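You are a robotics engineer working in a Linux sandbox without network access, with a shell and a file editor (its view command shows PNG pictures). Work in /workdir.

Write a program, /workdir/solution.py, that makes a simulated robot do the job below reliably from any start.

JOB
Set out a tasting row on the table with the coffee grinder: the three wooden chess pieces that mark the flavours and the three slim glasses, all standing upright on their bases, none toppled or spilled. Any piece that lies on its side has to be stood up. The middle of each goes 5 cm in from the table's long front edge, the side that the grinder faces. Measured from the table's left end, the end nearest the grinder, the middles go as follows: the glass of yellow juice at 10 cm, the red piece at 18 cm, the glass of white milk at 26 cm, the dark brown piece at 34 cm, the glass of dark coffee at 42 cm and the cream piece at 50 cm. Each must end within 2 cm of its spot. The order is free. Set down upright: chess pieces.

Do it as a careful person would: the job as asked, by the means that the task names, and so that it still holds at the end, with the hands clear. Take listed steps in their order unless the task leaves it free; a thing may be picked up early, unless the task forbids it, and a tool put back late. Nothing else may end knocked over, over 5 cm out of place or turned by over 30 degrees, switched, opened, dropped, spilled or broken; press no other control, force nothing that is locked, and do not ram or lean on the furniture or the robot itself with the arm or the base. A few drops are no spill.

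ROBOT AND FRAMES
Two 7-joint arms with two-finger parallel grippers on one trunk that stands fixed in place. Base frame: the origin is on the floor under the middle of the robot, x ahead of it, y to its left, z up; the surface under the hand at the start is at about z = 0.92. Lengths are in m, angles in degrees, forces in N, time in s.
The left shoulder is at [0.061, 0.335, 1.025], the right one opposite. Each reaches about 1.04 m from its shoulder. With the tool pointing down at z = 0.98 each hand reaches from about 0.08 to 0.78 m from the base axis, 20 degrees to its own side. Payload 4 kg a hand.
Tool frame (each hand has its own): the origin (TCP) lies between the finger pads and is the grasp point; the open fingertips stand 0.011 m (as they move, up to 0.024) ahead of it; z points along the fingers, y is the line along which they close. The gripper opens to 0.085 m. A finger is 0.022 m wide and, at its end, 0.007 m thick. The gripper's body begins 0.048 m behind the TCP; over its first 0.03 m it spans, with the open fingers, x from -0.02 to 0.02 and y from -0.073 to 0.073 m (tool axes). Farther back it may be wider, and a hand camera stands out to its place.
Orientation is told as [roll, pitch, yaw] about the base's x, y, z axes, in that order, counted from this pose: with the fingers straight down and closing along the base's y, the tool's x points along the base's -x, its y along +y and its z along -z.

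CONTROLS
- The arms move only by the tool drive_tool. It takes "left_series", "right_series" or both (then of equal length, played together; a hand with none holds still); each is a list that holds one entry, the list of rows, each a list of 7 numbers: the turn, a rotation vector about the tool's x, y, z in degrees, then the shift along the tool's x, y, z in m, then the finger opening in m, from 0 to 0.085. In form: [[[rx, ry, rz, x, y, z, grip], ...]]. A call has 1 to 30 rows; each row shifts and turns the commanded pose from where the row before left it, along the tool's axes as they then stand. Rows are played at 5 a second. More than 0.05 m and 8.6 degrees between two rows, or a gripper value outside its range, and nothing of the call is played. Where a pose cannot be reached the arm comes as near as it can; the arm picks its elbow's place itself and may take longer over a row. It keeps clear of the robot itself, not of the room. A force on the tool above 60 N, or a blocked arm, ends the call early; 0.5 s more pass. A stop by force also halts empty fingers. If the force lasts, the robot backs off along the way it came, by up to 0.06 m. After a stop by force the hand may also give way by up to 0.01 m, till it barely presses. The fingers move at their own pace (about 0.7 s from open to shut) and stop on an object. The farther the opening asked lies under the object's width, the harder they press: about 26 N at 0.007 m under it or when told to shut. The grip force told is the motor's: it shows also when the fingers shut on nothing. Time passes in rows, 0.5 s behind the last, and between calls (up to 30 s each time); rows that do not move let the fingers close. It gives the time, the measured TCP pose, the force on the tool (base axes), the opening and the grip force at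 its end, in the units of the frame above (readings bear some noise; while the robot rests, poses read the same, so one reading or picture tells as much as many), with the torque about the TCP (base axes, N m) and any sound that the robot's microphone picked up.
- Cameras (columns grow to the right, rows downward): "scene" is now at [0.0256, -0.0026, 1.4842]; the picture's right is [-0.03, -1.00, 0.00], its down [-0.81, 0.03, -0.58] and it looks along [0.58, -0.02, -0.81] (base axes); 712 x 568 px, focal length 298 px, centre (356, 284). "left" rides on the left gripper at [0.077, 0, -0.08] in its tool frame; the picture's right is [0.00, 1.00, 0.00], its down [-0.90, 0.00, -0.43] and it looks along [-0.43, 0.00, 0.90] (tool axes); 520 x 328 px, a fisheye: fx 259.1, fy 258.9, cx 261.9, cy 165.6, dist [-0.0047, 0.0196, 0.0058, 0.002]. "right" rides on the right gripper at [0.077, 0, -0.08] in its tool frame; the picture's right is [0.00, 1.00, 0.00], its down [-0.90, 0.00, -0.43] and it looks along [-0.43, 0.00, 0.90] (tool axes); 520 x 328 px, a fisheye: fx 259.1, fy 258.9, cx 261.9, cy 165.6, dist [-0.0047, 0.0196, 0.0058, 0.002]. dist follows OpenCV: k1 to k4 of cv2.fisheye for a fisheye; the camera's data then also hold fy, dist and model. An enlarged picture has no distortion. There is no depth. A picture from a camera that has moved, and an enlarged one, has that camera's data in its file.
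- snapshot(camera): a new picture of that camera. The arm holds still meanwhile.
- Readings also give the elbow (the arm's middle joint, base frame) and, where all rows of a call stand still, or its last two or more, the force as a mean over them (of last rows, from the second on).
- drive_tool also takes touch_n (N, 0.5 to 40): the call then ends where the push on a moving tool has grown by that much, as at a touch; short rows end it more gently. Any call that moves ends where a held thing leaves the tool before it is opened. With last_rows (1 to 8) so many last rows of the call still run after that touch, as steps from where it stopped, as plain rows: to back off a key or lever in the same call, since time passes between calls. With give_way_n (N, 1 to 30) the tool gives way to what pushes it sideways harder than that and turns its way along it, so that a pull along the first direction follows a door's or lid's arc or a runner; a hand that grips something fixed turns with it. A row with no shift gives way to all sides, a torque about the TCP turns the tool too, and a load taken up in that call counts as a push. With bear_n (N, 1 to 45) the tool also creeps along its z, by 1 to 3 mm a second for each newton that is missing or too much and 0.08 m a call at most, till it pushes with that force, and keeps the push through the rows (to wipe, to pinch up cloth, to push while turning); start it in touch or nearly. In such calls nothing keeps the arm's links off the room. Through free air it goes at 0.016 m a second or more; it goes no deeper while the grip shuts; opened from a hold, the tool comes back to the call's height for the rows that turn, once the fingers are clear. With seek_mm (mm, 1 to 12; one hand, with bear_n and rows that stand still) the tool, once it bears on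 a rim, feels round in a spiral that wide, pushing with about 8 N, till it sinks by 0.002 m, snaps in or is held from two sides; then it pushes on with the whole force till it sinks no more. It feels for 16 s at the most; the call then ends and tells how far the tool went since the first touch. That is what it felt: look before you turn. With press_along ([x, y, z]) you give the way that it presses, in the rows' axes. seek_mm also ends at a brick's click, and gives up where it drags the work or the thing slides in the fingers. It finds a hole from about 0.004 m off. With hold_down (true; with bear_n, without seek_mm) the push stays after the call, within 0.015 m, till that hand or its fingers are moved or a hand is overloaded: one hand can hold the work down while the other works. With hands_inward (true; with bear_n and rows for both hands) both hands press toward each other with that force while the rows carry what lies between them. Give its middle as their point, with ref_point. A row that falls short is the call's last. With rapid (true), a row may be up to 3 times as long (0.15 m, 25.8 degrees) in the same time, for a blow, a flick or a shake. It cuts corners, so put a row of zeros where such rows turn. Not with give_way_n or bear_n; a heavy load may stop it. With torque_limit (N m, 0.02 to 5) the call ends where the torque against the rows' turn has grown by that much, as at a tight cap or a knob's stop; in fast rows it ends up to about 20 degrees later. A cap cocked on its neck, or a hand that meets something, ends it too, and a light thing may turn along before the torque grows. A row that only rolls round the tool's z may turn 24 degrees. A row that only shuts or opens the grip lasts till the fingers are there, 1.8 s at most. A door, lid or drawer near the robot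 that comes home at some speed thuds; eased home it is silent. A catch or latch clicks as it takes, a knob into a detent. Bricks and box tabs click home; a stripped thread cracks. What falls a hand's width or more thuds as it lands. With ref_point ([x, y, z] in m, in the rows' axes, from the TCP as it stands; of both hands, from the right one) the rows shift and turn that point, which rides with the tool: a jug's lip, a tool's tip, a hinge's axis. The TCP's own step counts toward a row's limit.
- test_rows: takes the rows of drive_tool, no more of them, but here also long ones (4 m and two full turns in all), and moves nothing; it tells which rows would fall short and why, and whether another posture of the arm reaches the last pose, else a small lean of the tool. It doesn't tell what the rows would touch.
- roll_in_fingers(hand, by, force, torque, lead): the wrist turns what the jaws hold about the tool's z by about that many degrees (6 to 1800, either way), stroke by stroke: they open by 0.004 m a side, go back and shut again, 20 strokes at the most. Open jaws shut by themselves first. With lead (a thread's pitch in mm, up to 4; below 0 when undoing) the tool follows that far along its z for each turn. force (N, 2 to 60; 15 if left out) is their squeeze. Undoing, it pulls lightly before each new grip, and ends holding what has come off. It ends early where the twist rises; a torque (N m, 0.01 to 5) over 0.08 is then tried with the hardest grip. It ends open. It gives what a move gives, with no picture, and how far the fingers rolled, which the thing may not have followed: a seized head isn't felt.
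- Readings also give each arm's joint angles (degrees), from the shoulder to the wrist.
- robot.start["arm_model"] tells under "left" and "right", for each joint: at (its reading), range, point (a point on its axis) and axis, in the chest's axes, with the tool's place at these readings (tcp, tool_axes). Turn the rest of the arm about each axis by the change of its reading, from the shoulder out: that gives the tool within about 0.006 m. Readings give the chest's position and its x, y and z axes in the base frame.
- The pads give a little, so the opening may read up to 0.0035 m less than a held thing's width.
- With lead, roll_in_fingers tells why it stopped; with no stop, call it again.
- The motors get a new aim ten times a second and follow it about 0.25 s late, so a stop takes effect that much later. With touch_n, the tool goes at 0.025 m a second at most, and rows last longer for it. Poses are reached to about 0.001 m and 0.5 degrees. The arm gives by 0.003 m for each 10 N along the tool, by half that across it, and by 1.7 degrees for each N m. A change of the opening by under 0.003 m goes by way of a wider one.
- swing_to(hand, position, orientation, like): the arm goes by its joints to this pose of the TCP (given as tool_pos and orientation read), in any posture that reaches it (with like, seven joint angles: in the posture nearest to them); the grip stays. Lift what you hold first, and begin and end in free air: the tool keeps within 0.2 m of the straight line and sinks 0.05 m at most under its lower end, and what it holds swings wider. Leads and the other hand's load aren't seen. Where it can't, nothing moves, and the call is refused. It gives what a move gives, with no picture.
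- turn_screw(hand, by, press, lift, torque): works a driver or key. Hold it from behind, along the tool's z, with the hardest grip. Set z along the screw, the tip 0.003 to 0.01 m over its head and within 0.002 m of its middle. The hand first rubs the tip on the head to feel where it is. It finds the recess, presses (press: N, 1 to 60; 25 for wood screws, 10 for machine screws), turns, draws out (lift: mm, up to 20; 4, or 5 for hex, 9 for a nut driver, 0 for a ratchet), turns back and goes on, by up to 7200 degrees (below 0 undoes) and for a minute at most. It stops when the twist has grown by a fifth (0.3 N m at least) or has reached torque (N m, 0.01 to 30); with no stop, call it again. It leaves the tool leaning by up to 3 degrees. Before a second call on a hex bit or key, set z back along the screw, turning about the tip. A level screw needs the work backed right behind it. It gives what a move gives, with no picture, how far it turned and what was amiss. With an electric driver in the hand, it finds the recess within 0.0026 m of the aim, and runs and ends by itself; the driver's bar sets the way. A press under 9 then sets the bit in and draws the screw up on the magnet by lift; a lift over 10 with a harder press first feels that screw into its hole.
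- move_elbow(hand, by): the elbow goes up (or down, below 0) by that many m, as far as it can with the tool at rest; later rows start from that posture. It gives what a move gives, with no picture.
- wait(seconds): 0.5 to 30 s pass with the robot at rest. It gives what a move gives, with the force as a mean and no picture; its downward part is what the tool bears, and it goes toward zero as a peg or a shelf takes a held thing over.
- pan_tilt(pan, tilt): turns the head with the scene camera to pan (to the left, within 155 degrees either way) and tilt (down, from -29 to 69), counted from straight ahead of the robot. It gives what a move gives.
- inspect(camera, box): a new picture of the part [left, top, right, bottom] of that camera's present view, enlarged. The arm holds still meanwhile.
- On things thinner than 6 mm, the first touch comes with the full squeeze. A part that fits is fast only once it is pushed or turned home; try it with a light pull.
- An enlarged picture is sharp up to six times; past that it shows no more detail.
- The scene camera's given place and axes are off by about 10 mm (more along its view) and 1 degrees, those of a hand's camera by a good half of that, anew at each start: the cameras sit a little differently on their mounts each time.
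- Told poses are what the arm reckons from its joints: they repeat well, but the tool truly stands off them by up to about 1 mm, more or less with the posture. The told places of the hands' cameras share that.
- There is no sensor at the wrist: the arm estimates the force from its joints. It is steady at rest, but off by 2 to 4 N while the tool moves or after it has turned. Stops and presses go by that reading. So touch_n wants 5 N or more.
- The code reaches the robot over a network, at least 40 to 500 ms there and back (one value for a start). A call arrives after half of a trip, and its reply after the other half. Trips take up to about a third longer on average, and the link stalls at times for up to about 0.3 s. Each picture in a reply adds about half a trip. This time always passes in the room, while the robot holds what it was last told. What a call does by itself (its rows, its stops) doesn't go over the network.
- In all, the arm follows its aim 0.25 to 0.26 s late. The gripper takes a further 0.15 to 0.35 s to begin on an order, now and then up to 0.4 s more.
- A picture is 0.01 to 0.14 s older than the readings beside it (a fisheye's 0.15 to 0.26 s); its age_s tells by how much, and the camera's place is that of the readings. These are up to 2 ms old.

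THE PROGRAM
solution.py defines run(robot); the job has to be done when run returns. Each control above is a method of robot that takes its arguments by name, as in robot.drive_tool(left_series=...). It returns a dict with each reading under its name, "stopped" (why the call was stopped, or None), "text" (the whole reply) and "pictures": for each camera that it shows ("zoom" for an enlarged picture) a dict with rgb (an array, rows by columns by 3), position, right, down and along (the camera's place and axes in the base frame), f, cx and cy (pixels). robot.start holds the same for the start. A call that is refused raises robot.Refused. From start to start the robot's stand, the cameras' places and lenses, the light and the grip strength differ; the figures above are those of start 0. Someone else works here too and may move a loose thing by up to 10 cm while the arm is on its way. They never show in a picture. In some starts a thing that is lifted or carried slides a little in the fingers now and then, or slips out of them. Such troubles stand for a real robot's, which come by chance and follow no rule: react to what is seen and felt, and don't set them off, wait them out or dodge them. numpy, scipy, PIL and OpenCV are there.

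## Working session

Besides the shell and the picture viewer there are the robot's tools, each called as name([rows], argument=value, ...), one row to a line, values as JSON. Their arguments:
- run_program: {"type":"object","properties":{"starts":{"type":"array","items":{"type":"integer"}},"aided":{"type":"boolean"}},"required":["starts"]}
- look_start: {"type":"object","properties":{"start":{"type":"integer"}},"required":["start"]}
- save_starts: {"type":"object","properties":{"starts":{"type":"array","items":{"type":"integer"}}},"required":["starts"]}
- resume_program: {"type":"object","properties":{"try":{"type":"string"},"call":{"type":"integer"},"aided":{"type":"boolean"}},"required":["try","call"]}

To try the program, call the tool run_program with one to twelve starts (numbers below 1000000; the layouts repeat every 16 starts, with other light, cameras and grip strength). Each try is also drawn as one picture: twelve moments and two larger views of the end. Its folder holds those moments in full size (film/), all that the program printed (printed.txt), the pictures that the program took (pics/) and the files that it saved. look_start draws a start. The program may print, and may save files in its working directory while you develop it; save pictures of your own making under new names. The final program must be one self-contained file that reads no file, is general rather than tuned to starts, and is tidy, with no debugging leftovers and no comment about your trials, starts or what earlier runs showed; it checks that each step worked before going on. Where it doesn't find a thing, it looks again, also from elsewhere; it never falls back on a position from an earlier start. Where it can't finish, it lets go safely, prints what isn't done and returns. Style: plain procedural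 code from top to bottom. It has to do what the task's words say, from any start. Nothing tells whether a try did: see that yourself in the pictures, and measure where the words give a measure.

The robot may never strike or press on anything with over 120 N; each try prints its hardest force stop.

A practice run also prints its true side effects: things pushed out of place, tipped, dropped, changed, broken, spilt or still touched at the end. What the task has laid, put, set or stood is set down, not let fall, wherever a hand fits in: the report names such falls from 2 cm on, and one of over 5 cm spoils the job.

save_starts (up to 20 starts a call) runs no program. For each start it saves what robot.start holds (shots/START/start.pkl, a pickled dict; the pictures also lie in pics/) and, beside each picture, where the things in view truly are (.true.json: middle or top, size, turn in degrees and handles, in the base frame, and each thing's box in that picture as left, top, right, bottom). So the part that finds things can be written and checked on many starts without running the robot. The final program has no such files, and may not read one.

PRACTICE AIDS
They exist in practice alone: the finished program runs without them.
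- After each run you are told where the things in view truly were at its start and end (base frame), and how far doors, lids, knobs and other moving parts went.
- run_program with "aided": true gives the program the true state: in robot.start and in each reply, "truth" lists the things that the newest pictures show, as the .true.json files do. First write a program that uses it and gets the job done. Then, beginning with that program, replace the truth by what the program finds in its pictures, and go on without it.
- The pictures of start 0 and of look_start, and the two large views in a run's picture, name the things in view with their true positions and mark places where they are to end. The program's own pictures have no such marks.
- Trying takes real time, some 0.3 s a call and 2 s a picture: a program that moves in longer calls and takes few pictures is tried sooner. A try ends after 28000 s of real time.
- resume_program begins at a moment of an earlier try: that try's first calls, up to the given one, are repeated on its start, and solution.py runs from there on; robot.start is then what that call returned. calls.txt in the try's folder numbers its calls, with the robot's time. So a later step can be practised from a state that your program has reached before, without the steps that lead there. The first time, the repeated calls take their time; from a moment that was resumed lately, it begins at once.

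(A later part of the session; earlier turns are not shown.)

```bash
    """An enlarged view of what lies within the radius of a point."""
    lens = w.robot.start["pictures"][camera]
    if camera in SIDE:
        w.read.update(w.robot.wait(seconds=0.5))
        position, axes = tool_frame(w, camera)
        point = (point - position) @ axes
    mount = w.cameras[camera]
    local = (point - mount.at - mount.offset) @ mount.axes
    distance = local[2]
    if "dist" in lens:
        distance = np.linalg.norm(local) * np.sinc(np.arccos(local[2] / np.linalg.norm(local)) / np.pi)
    size = np.array(lens["rgb"].shape[1::-1])
    half = min(lens["f"] * radius / distance, size[1] / 2)
    centre = np.clip([lens["cx"], lens["cy"]] + lens["f"] * local[:2] / distance, half, size - half)
    box = np.r_[centre - half, centre + half].astype(int).tolist()
    return view_from(w, camera, w.robot.inspect(camera=camera, box=box))


def head_views(w):
    return [look_at(w, "scene", on_table(w, length, 0.15), 0.27) for length in (0.25, 0.72)]


def find_thing(w, views, name, least=0.45):
    """The thing's pose, sought first where it was last seen and then all over the table."""
    everywhere = on_table(w, *grid(np.arange(0.03, WORK_LENGTH, 0.06), np.arange(0.03, 0.4, 0.06)).T)
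    stages = [(everywhere, least)]
    if name in w.things:
        stages.insert(0, (np.r_[middle(name, w.things[name])[:2], TABLE_Z][None], 0.55))
    for places, needed in stages:
        results = [(*search(view, name, places), view) for view in views]
        score, pose, view = max(results, key=lambda result: result[0])
        if score > needed:
            return refine_resting([view], name, pose)[1]
    return None


def find_things(w, views, names, least=0.45):
    poses = {name: find_thing(w, views, name, least) for name in names}
    return {name: pose for name, pose in poses.items() if pose is not None}


def sight_table(w):
    """A first measure of the table, with the head camera."""
    for pan, tilt in ((0, 45), (15, 40), (-10, 55)):
        w.read.update(w.robot.pan_tilt(pan=pan, tilt=tilt))
        view = look(w, "scene")
        ahead = grid(np.arange(0.45, 0.7, 0.01), np.arange(-0.3, 0.3, 0.01), [TABLE_Z])
        view.white = table_colour([view], ahead)
        table = find_table([view], np.array([0.42, 0.45, TABLE_Z]), 0.2)
        if table:
            w.corner, w.heading = table
            head = w.cameras["scene"]
            head.at, head.axes, head.white = view.at, view.axes, view.white
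            return
    raise Trouble("the table's front edge was not found")


def lookout(w, length, stance):
    depth, height, pitch = ((-0.10, 0.20, 36), (0.03, 0.22, 48), (-0.02, 0.28, 46))[stance % 3]
    return np.r_[on_table(w, length, depth) + UP * height, w.heading, pitch]


def survey(w, hand, lengths):
    """Views from along the table's front edge; they also calibrate the hand's camera."""
    views = []
    for stance, length in enumerate(lengths):
        glide(w, hand, [lookout(w, length, stance)])
        views.append(look(w, hand))
    withdraw(w, hand)
    for _ in range(2):
        calibrate(w, hand, views, offset=mount_offset(views, w.read[hand + "_grip_width"]))
        calibrate(w, hand, views, turn=mount_turn(views))
    top = on_table(w, *grid(np.arange(0.03, 0.6, 0.01), np.arange(0.03, 0.25, 0.01)).T)
    w.cameras[hand].white = table_colour(views, top)
    for view in views:
        view.white = w.cameras[hand].white
    return views


def align_head(w, view, seen, measured):
    """Corrects the head camera so that points it has seen fall where the hands measured them."""
    def misses(numbers):
        trial = SimpleNamespace(**vars(view))
        correct(trial, numbers[:3] * 0.012, Rotation.from_rotvec(numbers[3:], degrees=True).as_matrix())
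        return (project(trial, np.array(measured)) - project(view, np.array(seen))).ravel() / 2

    numbers = least_squares(lambda n: np.r_[misses(n), 0.5 * n], np.zeros(6), loss="soft_l1").x
    calibrate(w, "scene", [], numbers[:3] * 0.012, Rotation.from_rotvec(numbers[3:], degrees=True).as_matrix())


def body(name):
    return GLASS if name in GLASSES else OUTLINE[name]


def obstacle_columns(w, points, things):
    """Fills the room under the points, leaving out those that belong to the six things."""
    length, depth = table_coordinates(w, points)
    points = points[(length > 0.02) & (length < WORK_LENGTH + 0.1) & (depth > 0.01) & (depth < WORK_DEPTH)]
    for name, pose in things:
        footprint = cKDTree(rings(body(name), *pose).reshape(-1, 3)[:, :2])
        points = points[footprint.query(points[:, :2])[0] > 0.016]
    cells, index = np.unique(np.round(points[:, :2] / 0.005), axis=0, return_inverse=True)
    tops = np.zeros(len(cells))
    np.maximum.at(tops, index.ravel(), points[:, 2])
    tops[tops > TABLE_Z + 0.125] = TABLE_Z + 0.45  # machines go on upward, out of the pictures
    return np.vstack([np.empty((0, 3))] + [grid([x], [y], np.arange(top, TABLE_Z, -0.01))
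                                          for (x, y), top in zip(cells * 0.005, tops)])


def measure_scene(w):
    """Measures the table, the cameras' mounts and the obstacles."""
    for hand in SIDE:
        go_to(w, hand, PARKED)
    sight_table(w)
    overhead = head_views(w)
    sighted = find_things(w, overhead, ROW)
    seen = [on_table(w, length, 0) for length in (0, 0.3)]
    left = survey(w, "left", np.linspace(0.04, 0.46, 9))
    right = survey(w, "right", np.linspace(0.82, 0.48, 9))
    table = find_table(left[::3], w.corner, 0.06)
    if not table:
        raise Trouble("the hand camera did not find the table's corner")
    w.corner, w.heading = table
    measured = [on_table(w, length, 0) for length in (0, 0.3)]
    for name, pose in sighted.items():
        centre = middle(name, pose)
        view = min(left + right, key=lambda v: np.linalg.norm(v.at - centre))
        score, closer = search(view, name, np.r_[centre[:2], TABLE_Z][None])
        if score > 0.45:
            w.things[name] = refine_resting([view], name, closer)[1]
            seen.append(centre)
            measured.append(middle(name, w.things[name]))
    align_head(w, overhead[0], seen, measured)
    surveyed = list(w.things.items())
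    points = np.vstack([stereo_points(left), stereo_points(right)])
    take_stock(w)
    w.obstacles = obstacle_columns(w, points, surveyed + list(w.things.items()))


def take_stock(w):
    """Finds all six things anew; what the head does not see, the hands look for."""
    found = find_things(w, head_views(w), ROW)
    for hand, lengths in (("right", (0.8, 0.65, 0.5)), ("left", (0.1, 0.25, 0.4))):
        if len(found) == len(ROW):
            break
        set_grip(w, hand, 0.085)
        for length, stance in product(lengths, (0, 1)):
            if len(found) < len(ROW):
                glide(w, hand, [lookout(w, length, stance)])
                view = look_at(w, hand, on_table(w, length, 0.08 + 0.14 * stance), 0.2)
                found.update(find_things(w, [view], [name for name in ROW if name not in found]))
        withdraw(w, hand)
    w.things.update(found)
    w.missing = [name for name in ROW if name not in found]


def look_closely(w, hand, name):
    """The thing's pose from straight above, and the view that showed it."""
    centre = middle(name, w.things[name])
    for radius in (0.07, 0.16):
        view = look_at(w, hand, centre, radius)
        pose = find_thing(w, [view], name, 0.4)
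        if pose and name in GLASSES:
            rim, rim_pose = find_rim(view, pose[0])
            pose = rim_pose if rim > 0.4 else pose
        if pose and in_view(view, rings(OUTLINE[name], *pose)).all():
            return pose, view
    raise Trouble("it is not where it was last seen")


def turn_in_fingers(w, hand, name, held):
    """By how many degrees a held piece has turned about the line between the pads."""
    view = look_at(w, hand, middle(name, to_world(held, *tool_frame(w, hand))), 0.05)
    collar = held[0] + COLLAR * held[1]

    def pose_of(numbers):
        axis = Rotation.from_euler("y", numbers[3], degrees=True).apply(held[1])
        return to_world((collar + numbers[:3] - COLLAR * axis, axis), *view.tool)

    hidden = finger_mask(view, w.read[hand + "_grip_width"], 0)
    axis = to_tool(refine([view], name, pose_of, (0.004, 0.001, 0.004, 12), hidden)[1], *view.tool)[1]
    return standing_pitch(axis) - standing_pitch(held[1])


# ---------------------------------------------------------------- planning

def to_tool(pose, position, axes):
    return (pose[0] - position) @ axes, pose[1] @ axes


def to_world(held, position, axes):
    return position + axes @ held[0], axes @ held[1]


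def standing_pitch(axis):
    """The pitch at which a thing stands upright that has this axis in the tool frame."""
    return np.degrees(np.arctan2(axis[0], -axis[2]))


def hand_spheres(opening):
    """The hand, its camera and the wrist as spheres (x, y, z, radius) in the tool frame."""
    half = opening / 2
    side = [(x, half + 0.004, z, 0.006) for x in (-0.006, 0.006) for z in (0.018, 0.008, -0.002)]
    side += [(0, half + 0.011, -0.016, 0.013), (0, half + 0.02, -0.034, 0.017), (0, 0.022, -0.066, 0.02),
             (0, 0.04 + half / 3, -0.06, 0.02), (0, 0.045, -0.088, 0.022), (0.055, 0.025, -0.155, 0.027)]
    centre = [(0.081, 0, -0.09, 0.029), (0, 0, -0.105, 0.038)]
    centre += [(0, 0, -z, 0.046) for z in (0.15, 0.19, 0.23, 0.27, 0.31)]
    return np.vstack([side, np.array(side) * [1, -1, 1, 1], centre])


def load_spheres(name, held):
    return np.column_stack([held[0] + body(name)[:, :1] * held[1], body(name)[:, 1]])


def surroundings(w, name):
    others = [rings(body(other), *pose).reshape(-1, 3) for other, pose in w.things.items() if other != name]
    return cKDTree(np.vstack([w.obstacles, *others]))


def carried(poses, points):
    return poses[:, None, :3] + np.einsum("nij,kj->nki", tool_axes(poses), points)


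def gaps(w, around, poses, spheres):
    """For each pose, the least room between the spheres and their surroundings."""
    centres, radii = carried(poses, spheres[:, :3]), spheres[:, 3]
    room = np.column_stack([around.query(centres[:, i], distance_upper_bound=radius + 0.025)[0]
                            for i, radius in enumerate(radii)])
    length, depth = table_coordinates(w, centres)
    to_machine = np.hypot(np.maximum(WORK_LENGTH - length, 0), np.maximum(0.08 - depth, 0))
    to_table = np.hypot(centres[..., 2] - TABLE_Z, np.minimum(depth, 0)) + 0.004
    to_table[:, spheres[:, 2] > -0.05] = np.inf  # fingers and load are meant to come down to it
    return (np.minimum.reduce([room, to_machine, to_table, WORK_DEPTH - depth]) - radii).min(1)


def tightness(gap):
    """A cost that is nothing with 2 cm of room, 4 at a touch and steep beyond."""
    return 4 * np.maximum(1 - gap / 0.02, 0) ** 3


def strain(hand, poses):
    """A cost for each pose that rises toward the limits of the arm, with its elbow up."""
    pointing = tool_axes(poses)[:, :, 2]
    reach = poses[:, :3] - HAND_LENGTH * pointing - shoulder(hand)
    span = np.linalg.norm(reach, axis=1)
    forward = reach / span[:, None]
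    upward = UP - forward * forward[:, 2:]
    upward /= np.linalg.norm(upward, axis=1, keepdims=True)
    dip = np.arccos(np.clip((FOREARM ** 2 + span ** 2 - UPPER_ARM ** 2) / (2 * FOREARM * span), -1, 1))[:, None]
    bend = np.degrees(np.arccos(np.clip(((np.cos(dip) * forward - np.sin(dip) * upward) * pointing).sum(1), -1, 1)))
    twist = np.abs(poses[:, 3] - heading_of((poses[:, :3] - shoulder(hand)).T))
    shares = np.maximum([(0.31 - span) / 0.055, (span - 0.66) / 0.065, (bend - 100) / 17, (twist - 160) / 15], 0)
    return np.where(shares.max(0) < 1, (shares ** 2).sum(0), np.inf)


def grasp_pose(name, pose, heading, pitch):
    """Standing things are taken high up, lying pieces by the collar, with the heading along them."""
    foot, axis = pose
    if upright(pose):
        return np.r_[foot + UP * (0.066 if name in GLASSES else 0.046), heading, pitch]
    heading += (heading_of(axis) - heading + 90) % 180 - 90
    axes = tool_axes([0, 0, 0, heading, pitch])
    collar = foot + COLLAR * axis
    fingertip_z = max(TABLE_Z + 0.0015, collar[2] - 0.0105)
    z = fingertip_z - 0.024 * axes[2, 2] + 0.011 * abs(axes[2, 0])
    return np.r_[collar + axes[:, 2] * (z - collar[2]) / axes[2, 2], heading, pitch]


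def approach(name, pose, grasp):
    """The pose with the camera over the thing, the pose just short of the grasp, and the grasp."""
    over = np.r_[(middle(name, pose) - 0.045 * direction(grasp[3]))[:2], HOVER_Z, grasp[3], 15]
    back = -tool_axes(grasp)[:, 2] * (0.08 if name in GLASSES else 0.05) if upright(pose) else UP * 0.04
    near = shifted(grasp, back)
    return [over, np.r_[near[:2], max(near[2], HOVER_Z - 0.02), near[3:]], near, grasp]


def grasp_options(w, around, name):
    """(cost, hand, opening, grasp) for the ways to take the thing, best first."""
    pose = w.things[name]
    if upright(pose):
        angles = grid(np.arange(-140, 141, 20), [20, 8, 32])
    else:
        angles = grid(heading_of(pose[1]) + np.arange(-360, 361, 180), [-20, -13, 0, 20])
    options = []
    for hand, (heading, pitch) in product(SIDE, angles):
        grasp = grasp_pose(name, pose, heading, pitch)
        path = between([mirrored(hand, READY), *approach(name, pose, grasp)], 0.015, 10)
        cost = strain(hand, path[-5:]).max()
        if np.isinf(cost):
            continue
        if upright(pose):
            cost += abs(heading - heading_of(grasp[:3] - shoulder(hand))) / 200 + abs(pitch - 20) / 40
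        else:
            cost += (pitch + 20) / 20 if can_stand(to_tool(pose, grasp[:3], tool_axes(grasp))) else 2 + abs(pitch) / 40
        for extra, opening in zip((0, 0.4), (0.072, 0.056) if name in GLASSES else (0.042, 0.026)):
            room = gaps(w, around, path, hand_spheres(opening)).min()
            options.append((cost + extra + tightness(room), hand, opening, grasp))
    return sorted(options, key=lambda option: option[0])


def can_stand(held):
    return 0 < standing_pitch(held[1]) < 85


def release_options(w, around, name, hand, opening, grasp):
    """(cost, pose) for the ways to put the thing down: on its spot, or else somewhere in the open."""
    held = to_tool(w.things[name], grasp[:3], tool_axes(grasp))
    open_places = on_table(w, *grid(np.arange(0.1, 0.6, 0.04), [0.10, 0.14, 0.18]).T)
    places = np.vstack([spot(w, name), open_places])
    index, headings = grid(np.arange(len(places)), grasp[3] + np.arange(-300, 301, 15)).T
    places = places[index.astype(int)]
    if can_stand(held):
        pitch, anchor = standing_pitch(held[1]), held[0]
        costs = np.where(index == 0, 0, 6 if upright(w.things[name]) else 2.5) + np.abs(headings - w.heading) / 200
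    else:
        pitch = grasp[4] + np.sign(held[1][0]) * (LYING_RISE - rise_of(w.things[name][1]))
        places, anchor = places + UP * 0.0085, middle(name, held)
        costs = np.where(index == 0, np.inf, 0)
    poses = np.column_stack([places, headings, np.full(len(places), pitch)])
    poses[:, :3] -= tool_axes(poses) @ anchor
    costs = costs + strain(hand, poses) + np.abs(headings - grasp[3]) / 600
    costs += 2 * np.linalg.norm(places - spot(w, name), axis=1)
    poses, costs = poses[np.isfinite(costs)], costs[np.isfinite(costs)]
    if not len(poses):
        return []
    costs += tightness(gaps(w, around, poses, np.vstack([hand_spheres(opening), load_spheres(name, held)])))
    if not can_stand(held):
        laid = [to_world(held, pose[:3], tool_axes(pose)) for pose in poses]
        regrasps = np.array([grasp_pose(name, pose, heading_of(pose[1]), -20) for pose in laid])
        costs += np.min([strain(either, shifted(regrasps, UP * 0.05)) for either in SIDE], axis=0)
        costs += tightness(gaps(w, around, regrasps, hand_spheres(0.06)))
    return [(costs[i], poses[i]) for i in np.argsort(costs)[:5]]


def carry_route(w, around, name, held, start, end):
    """The cheapest way from start to end that keeps the load low, rising only over what is in the way."""
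    spheres = np.vstack([hand_spheres(2 * body(name)[6, 1]), load_spheres(name, held)])
    surface = rings(body(name), *held).reshape(-1, 3)
    best = np.inf, None
    for share, aside in sorted(product((0.5, 0.2, 0.8), np.arange(-3, 4) * 0.035), key=lambda pair: abs(pair[1])):
        via = shifted(start + share * (end - start), aside * direction(heading_of(end - start) + 90))
        route = between([start, via, end], 0.011 if name in GLASSES else 0.016, 5)
        length, depth = table_coordinates(w, via[:3])
        if aside and min(length, depth) < 0.07:
            continue
        route[:, 2] += TABLE_Z + CARRY_HEIGHT - carried(route, surface)[..., 2].min(1)
        lift = np.zeros(len(route))
        blocked = np.ones(len(route), bool)
        while blocked.any() and lift.max() < 0.125:
            blocked[blocked] = gaps(w, around, (route + np.outer(lift, [0, 0, 1, 0, 0]))[blocked], spheres) < 0.009
            lift[blocked] += 0.006
        lift = ndimage.maximum_filter1d(lift, 3)
        route[:, 2] += lift
        cost = len(route) + lift.sum() * (400 if name in GLASSES else 60) + 1000 * blocked.sum()
        if cost < best[0]:
            best = cost, route
        if not lift.any():
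            break
    return best[1]


def in_reach(w, hand, keys):
    path = between([hand_pose(w, hand), *keys], 0.04, 8)
    path = path[np.linspace(0, len(path) - 1, 31).round().astype(int)[1:]]
    try:
        return "every row is in reach" in w.robot.test_rows(**series(w, hand, path))["text"]
    except w.robot.Refused:
        return False


def plans_for(w, name):
    """Ways to take the thing and put it down, cheapest first."""
    around = surroundings(w, name)
    options = grasp_options(w, around, name)
    plans = []
    for side in SIDE:
        for cost, hand, opening, grasp in [option for option in options if option[1] == side][:8]:
            for extra, release in release_options(w, around, name, hand, opening, grasp):
                plans.append(SimpleNamespace(cost=cost + extra, hand=hand, opening=opening,
                                             grasp=grasp, release=release))
    return sorted([plan for plan in plans if plan.cost < 25], key=lambda plan: plan.cost)


def first_in_reach(w, hand, name, plans):
    """The first of the plans that the arm can follow from where it is now."""
    around = surroundings(w, name)
    for plan in [plan for plan in plans if plan.hand == hand][:30]:
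        held = to_tool(w.things[name], plan.grasp[:3], tool_axes(plan.grasp))
        route = carry_route(w, around, name, held, plan.grasp, plan.release)
        over, _, near, grasp = approach(name, w.things[name], plan.grasp)
        if in_reach(w, hand, [over, near, grasp, *route[::3], plan.release]):
            return plan
    return None


# ---------------------------------------------------------------- handling

def has_moved(name, before, after, distance):
    return (np.linalg.norm((middle(name, before) - middle(name, after))[:2]) > distance
            or before[1] @ after[1] < np.cos(np.radians(20)))


def holding(w, hand, name):
    low, high = (0.028, 0.043) if name in GLASSES else (0.005, 0.024)
    return low < w.read[hand + "_grip_width"] < high


def get_over(w, name, plans):
    """Brings a hand's camera over the thing, following it if it is moved. Gives the plan and the view."""
    for hand in dict.fromkeys(plan.hand for plan in plans):
        w.busy = hand
        go_to(w, hand, READY)
        plan = first_in_reach(w, hand, name, plans)
        if plan:
            break
        go_to(w, hand, PARKED)
    for _ in range(3):
        if not plan:
            raise Trouble("no hand can take it from there")
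        w.grip[hand] = 0.085
        if not glide(w, hand, approach(name, w.things[name], plan.grasp)[:1]):
            raise Trouble("the hand was stopped on its way")
        seen = find_things(w, [look(w, hand)], [other for other in w.things if other != name], 0.65)
        seen[name], view = look_closely(w, hand, name)
        moved = {other: pose for other, pose in seen.items() if has_moved(other, w.things[other], pose, 0.015)}
        w.things.update(moved, **{name: seen[name]})
        if not moved:
            return plan, view
        plan = first_in_reach(w, hand, name, plans_for(w, name))
    raise Trouble("it does not stay in its place")


def take(w, name, plan, top_view):
    """Looks once more from close by and shuts the fingers on the thing. Gives its pose in the tool frame."""
    hand, pose = plan.hand, w.things[name]
    w.grip[hand] = plan.opening
    keys = approach(name, pose, grasp_pose(name, pose, *plan.grasp[3:]))[1:3]
    if not glide(w, hand, keys, step=0.02) or not arrived(w, hand, keys[-1]):
        raise Trouble("the hand did not get near it")
    view = look_at(w, hand, pose[0] + pose[1] * (0.085 if name in GLASSES else 0.025), 0.055)
    if name in GLASSES:
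        score, closer = find_rim(view, pose[0])
    else:
        closer = refine_resting([top_view, view], name, pose)[1]
        score = refine_resting([view], name, closer)[0]
    if score < 0.4 or has_moved(name, pose, closer, 0.007):
        raise Trouble("from close by it is not where it was")
    w.things[name] = closer
    grasp = grasp_pose(name, closer, *plan.grasp[3:])
    for _ in range(2):
        if glide(w, hand, [grasp], step=0.005, touch_n=7):
            break
        glide(w, hand, [shifted(hand_pose(w, hand), UP * 0.001)])
    if not arrived(w, hand, grasp):
        raise Trouble("the fingers met something on their way down")
    set_grip(w, hand, 0.0)
    if not holding(w, hand, name):
        set_grip(w, hand, plan.opening)
        raise Trouble("the fingers missed it")
    return to_tool(closer, *tool_frame(w, hand))


def carry(w, name, plan, held):
    """Carries the thing to just over its place. Gives the pose at which it should touch down."""
    hand, release = plan.hand, plan.release.copy()
    standing = can_stand(to_tool(w.things[name], plan.grasp[:3], tool_axes(plan.grasp))) or release[4] > 60
    if standing and release[4] > 60:
        release[4] = min(standing_pitch(held[1]), 86)
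    surface = rings(body(name), *held).reshape(-1, 3)
    route = carry_route(w, surroundings(w, name), name, held, hand_pose(w, hand), release)
    glide(w, hand, route[:1], step=0.008)
    if holding(w, hand, name):
        glide(w, hand, route[1:], step=0.02)
    w.read.update(w.robot.wait(seconds=0.5))
    if not holding(w, hand, name):
        raise Trouble("it slipped out of the fingers")
    if not arrived(w, hand, route[-1]):
        raise Trouble("the hand did not get to the place")
    if release[4] > 60:
        turned = turn_in_fingers(w, hand, name, held)
        if abs(turned) > 8:
            pitch = np.clip(release[4] + turned, 45, 86)
            if abs(release[4] + turned - pitch) > 12:
                glide(w, hand, route[::-1], step=0.02)
                raise Trouble("it has turned in the fingers")
            release[4] = pitch
            glide(w, hand, [np.r_[route[-1][:3] + UP * 0.008, release[3:]]])
    release[2] += TABLE_Z - carried(release[None], surface)[..., 2].min()
    return release


def let_go(w, hand, opening):
    """Opens the fingers and backs them off along themselves."""
    set_grip(w, hand, opening)
    pose = hand_pose(w, hand)
    pointing = tool_axes(pose)[:, 2]
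    glide(w, hand, [shifted(pose, UP * 0.02 - pointing * (0.025 - 0.04 * pointing[2]))], step=0.015)


def move_thing(w, name, plans):
    """One go at a thing: it ends on its spot, or at a place from which it can be brought there."""
    plan, top_view = get_over(w, name, plans)
    held = take(w, name, plan, top_view)
    try:
        release = carry(w, name, plan, held)
    except (Trouble, w.robot.Refused):
        if holding(w, plan.hand, name):
            lower_to_touch(w, plan.hand, TABLE_Z + 0.03)
            let_go(w, plan.hand, plan.opening)
        raise
    touched = lower_to_touch(w, plan.hand, release[2]) or lower_to_touch(w, plan.hand, release[2])
    w.things[name] = to_world(held, *tool_frame(w, plan.hand))
    let_go(w, plan.hand, plan.opening)
    if not touched:
        raise Trouble("it was not felt to touch the table")


def not_done(w):
    return [name for name in ROW if name in w.missing or not upright(w.things[name])
            or np.linalg.norm((w.things[name][0] - spot(w, name))[:2]) > TOLERANCE]


def next_job(w, goes):
    """The first thing of the row that is easy to move, or else the least awkward one."""
    jobs = []
    for name in not_done(w):
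        plans = plans_for(w, name) if name not in w.missing and goes[name] < 6 else []
        if plans:
            jobs.append((plans[0].cost + 2 * max(goes[name] - 2, 0), name, plans))
            if jobs[-1][0] < 5:
                break
    return min(jobs, key=lambda job: job[0])[1:] if jobs else (None, [])


def label(name):
    return f"the glass of {name}" if name in GLASSES else f"the {name} piece"


def set_out_row(w):
    goes = dict.fromkeys(ROW, 0)
    idle_looks = 0
    while not_done(w) and idle_looks < 2:
        name, plans = next_job(w, goes)
        if name:
            goes[name] += 1
            try:
                move_thing(w, name, plans)
            except (Trouble, w.robot.Refused) as trouble:
                print(f"Trouble with {label(name)}: {trouble}")
            withdraw(w, w.busy)
        else:
            idle_looks += 1
        take_stock(w)


def new_world(robot):
    """All that is known about the robot and the table, handed from step to step."""
    w = SimpleNamespace(robot=robot, read=dict(robot.start), grip=dict.fromkeys(SIDE, 0.085), busy=None,
                        cameras={}, corner=None, heading=0.0, obstacles=None, things={}, missing=list(ROW))
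    for camera in ("scene", *SIDE):
        view = pinhole_view(robot.start["pictures"][camera])
        position, axes = tool_frame(w, camera) if camera in SIDE else (np.zeros(3), np.eye(3))
        w.cameras[camera] = SimpleNamespace(at=(view.at - position) @ axes, axes=axes.T @ view.axes,
                                            offset=np.zeros(3), turn=np.eye(3), white=None)
    return w


def run(robot):
    w = new_world(robot)
    try:
        measure_scene(w)
        set_out_row(w)
    except (Trouble, robot.Refused) as trouble:
        print(f"Stopping: {trouble}")
    left = not_done(w)
    print("Not done: " + ", ".join(map(label, left)) if left else "The tasting row is set out.")
EOF
cat > src/z_debug.py <<'EOF'


# ================= development only
import pickle as _pk, time as _time
np.set_printoptions(precision=4, suppress=True, linewidth=220)
_D = SimpleNamespace(f=None, T={}, views=[], n=0, w=None, aided=False)
def _log(*a): print(*a, file=_D.f, flush=True)
def _truth(r):
    th=r.get('truth',[]); T=_D.T
    b=[t for t in th if t['name']=='chess bishop']; g=[t for t in th if t['name']=='aroma glass']
    new={t['name']:t for t in th if 'tilt' in t and t not in b and t not in g}
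    if 'chess queen' in new: new['red']=new.pop('chess queen')
    for l,ns in((b,['dark','cream']),(g,['juice','milk','coffee'])):
        if len(l)==len(ns): new.update(zip(ns,l))
        elif all(n in T for n in ns):
            for t in l: new[min(ns,key=lambda n:np.linalg.norm(np.array(T[n]['centre'])-t['centre']))]=t
    for n,t in new.items():
        k=lambda t:(t['centre'],t.get('yaw'),t.get('tilt'))
        if n in T and k(T[n])!=k(t): _log('      *',n,*k(t))
        T[n]=t
class _Proxy:
    def __init__(s,r): s._r=r; s.start=r.start; s.Refused=r.Refused; _truth(r.start)
    def __getattr__(s,m):
        def call(**kw):
            _D.n+=1
            try: r=getattr(s._r,m)(**kw)
            except s.Refused as e: _log('  #',_D.n,m,'REFUSED',e); raise
            h=kw.get('hand') or ('left' if 'left_series' in kw else 'right' if 'right_series' in kw else None)
            if m=='test_rows': _log('  #',_D.n,'test',h,r['text'][:150].replace('\n',' '))
            elif h:
                ex=[l[:130] for l in r['text'].split('\n') if not l.startswith(('stopped','t:','left_','right_','chest','head','left joints','right joints'))]
                _log('  #',_D.n,f"{r['t']:.0f}s",m[:5],h[0],r[h+'_tool_pos'],r[h+'_orientation'],'g',r[h+'_grip_width'],'q',np.round(r[h+'_joint angles']).astype(int),('STOP '+r['stopped'][:75]) if r['stopped'] else '',*ex)
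            elif m!='wait': _log('  #',_D.n,m,kw)
            _truth(r); return r
        return call
def _err(n,p):
    s=f"{middle(n,p)} hd {heading_of(p[1]):.0f} rise {rise_of(p[1]):.0f}"
    if n in _D.T: s+=f" err {np.round((middle(n,p)-_D.T[n]['centre'])[:2 if n in GLASSES else 3]*1000,1)} tilt {90-rise_of(p[1])-_D.T[n]['tilt']:.0f}"
    return s
def _wrap(name,after):
    fn=globals()[name]
    def g(*a,**k):
        t=_time.process_time()
        try: r=fn(*a,**k)
        except Trouble as e: _log('TROUBLE',name,e); raise
        after(r,_time.process_time()-t,*a); return r
    globals()[name]=g
def _keep(v,t,w,cam,reply):
    _D.views.append((_D.n,cam,v,dict(_D.T)))
_wrap('view_from',_keep)
_wrap('new_world',lambda r,t,*a: setattr(_D,'w',r))
_wrap('find_table',lambda r,t,*a: _log('TABLE',r))
_wrap('refine_resting',lambda r,t,v,n,p: _log('   fit',n,len(v),f'{r[0]:.2f}',_err(n,r[1])))
_wrap('find_rim',lambda r,t,v,f: _log('   rim',f'{r[0]:.2f}',r[1][0]))
_wrap('turn_in_fingers',lambda r,t,*a: _log('   turned',r))
_wrap('measure_scene',lambda r,t,w: _log('SCENE',f'{t:.0f}s',[(c,np.round(m.offset*1000,1),np.round(Rotation.from_matrix(m.turn).as_rotvec(degrees=True),2)) for c,m in w.cameras.items()],len(w.obstacles)))
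_wrap('take_stock',lambda r,t,w: _log('STOCK',f'{t:.0f}s','missing',w.missing,'todo',not_done(w)))
_wrap('plans_for',lambda r,t,w,n: _log('PLANS',n,f'{t:.0f}s',len(r),r and vars(r[0])))
_wrap('first_in_reach',lambda r,t,w,h,n,p: _log('CHOSEN',n,f'{t:.0f}s',r and vars(r)))
_wrap('carry_route',lambda r,t,*a: _log('   route',len(r),'top',round(r[:,2].max(),3),'mid',r[len(r)//2]))
_wrap('move_thing',lambda r,t,w,n,p: _log('MOVED',n))
_run=run
def run(robot):
    _D.f=open('log.txt','w')
    try: _run(_Proxy(robot))
    finally:
        for _,_,v,_ in _D.views: v.rgb=v.rgb.astype(np.uint8)
        w={k:v for k,v in vars(_D.w).items() if k not in('robot','read')}
        _pk.dump(dict(views=_D.views,w=w,start=robot.start),open('dump.pkl','wb'))
EOF
cat > dev/build.sh <<'EOF'
#!/bin/bash
cd /workdir; cat src/a_head.py src/b_see.py src/c_move.py > dev/sol.py
if [ "$1" = final ]; then cp dev/sol.py solution.py; else cat dev/sol.py src/z_debug.py "$@" > solution.py; fi
python3 -c "import ast;ast.parse(open('solution.py').read())"; wc -l dev/sol.py
EOF
chmod +x dev/build.sh; dev/build.sh; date
```

```text
1128 dev/sol.py
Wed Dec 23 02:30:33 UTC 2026
```

run_program(starts=[7], aided=true)

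```text
start 7: the program ran to its end; ended at 802 s after 536 calls; force stops 0; side effects: none; picture: runs/008_start7/film.png
truly, at the start (base frame, m): chess queen middle [0.627, 0.242, 0.928], turned -110.0 degrees; machine table top [0.53, 0.0, 0.92], turned -90.0 degrees; chess bishop middle [0.558, -0.416, 0.931], turned 2.0 degrees; chess bishop middle [0.556, -0.116, 0.928], turned -180.0 degrees; aroma glass middle [0.58, 0.35, 0.969], turned -90.0 degrees; aroma glass middle [0.64, 0.09, 0.969], turned -90.0 degrees; aroma glass middle [0.65, 0.0, 0.969], turned -90.0 degrees; black-handled portafilter middle [0.5, -0.21, 0.941], turned -90.0 degrees; tamping mat middle [0.51, -0.27, 0.923], turned -90.0 degrees; wood-handled portafilter middle [0.5, -0.325, 0.941], turned -90.0 degrees; grinder power switch middle [0.775, 0.03, 1.208], turned to 50.0 degrees (shut 0.0, open 50.0); grind key middle [0.797, 0.03, 1.155], slid to -0.0 (shut 0.0, open 0.002)
truly, at the end (base frame, m): chess queen middle [0.627, 0.242, 0.928], turned -110.0 degrees; machine table top [0.53, 0.0, 0.92], turned -90.0 degrees; chess bishop middle [0.438, 0.086, 0.945], turned 69.0 degrees; chess bishop middle [0.49, -0.076, 0.928], turned -177.0 degrees; aroma glass middle [0.44, 0.327, 0.969], turned -91.0 degrees; aroma glass middle [0.439, 0.168, 0.969], turned -136.0 degrees; aroma glass middle [0.65, 0.0, 0.969], turned -90.0 degrees; wood-handled portafilter middle [0.5, -0.325, 0.941], turned -90.0 degrees; tamping mat middle [0.51, -0.27, 0.923], turned -90.0 degrees; black-handled portafilter middle [0.5, -0.21, 0.941], turned -90.0 degrees
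truly, parts that move: grinder power switch turns from 0 (shut) to 50 (open) degrees: 50 at the start, 50 to 50 on the way, 50 at the end; grind key slides from 0 (shut) to 2 (open) mm: -0 at the start, -0 to -0 on the way, -0 at the end; espresso machine power switch turns from 0 (shut) to 50 (open) degrees: 50 at the start, 50 to 50 on the way, 50 at the end
Trouble with the dark piece: it slipped out of the fingers
Trouble with the glass of coffee: it is not where it was last seen
Trouble with the glass of coffee: it is not where it was last seen
Trouble with the glass of coffee: it is not where it was last seen
Trouble with the glass of coffee: it is not where it was last seen
Trouble with the glass of coffee: it is not where it was last seen
Trouble with the glass of coffee: it is not where it was last seen
Not done: the red piece, the cream piece, the glass of coffee
```

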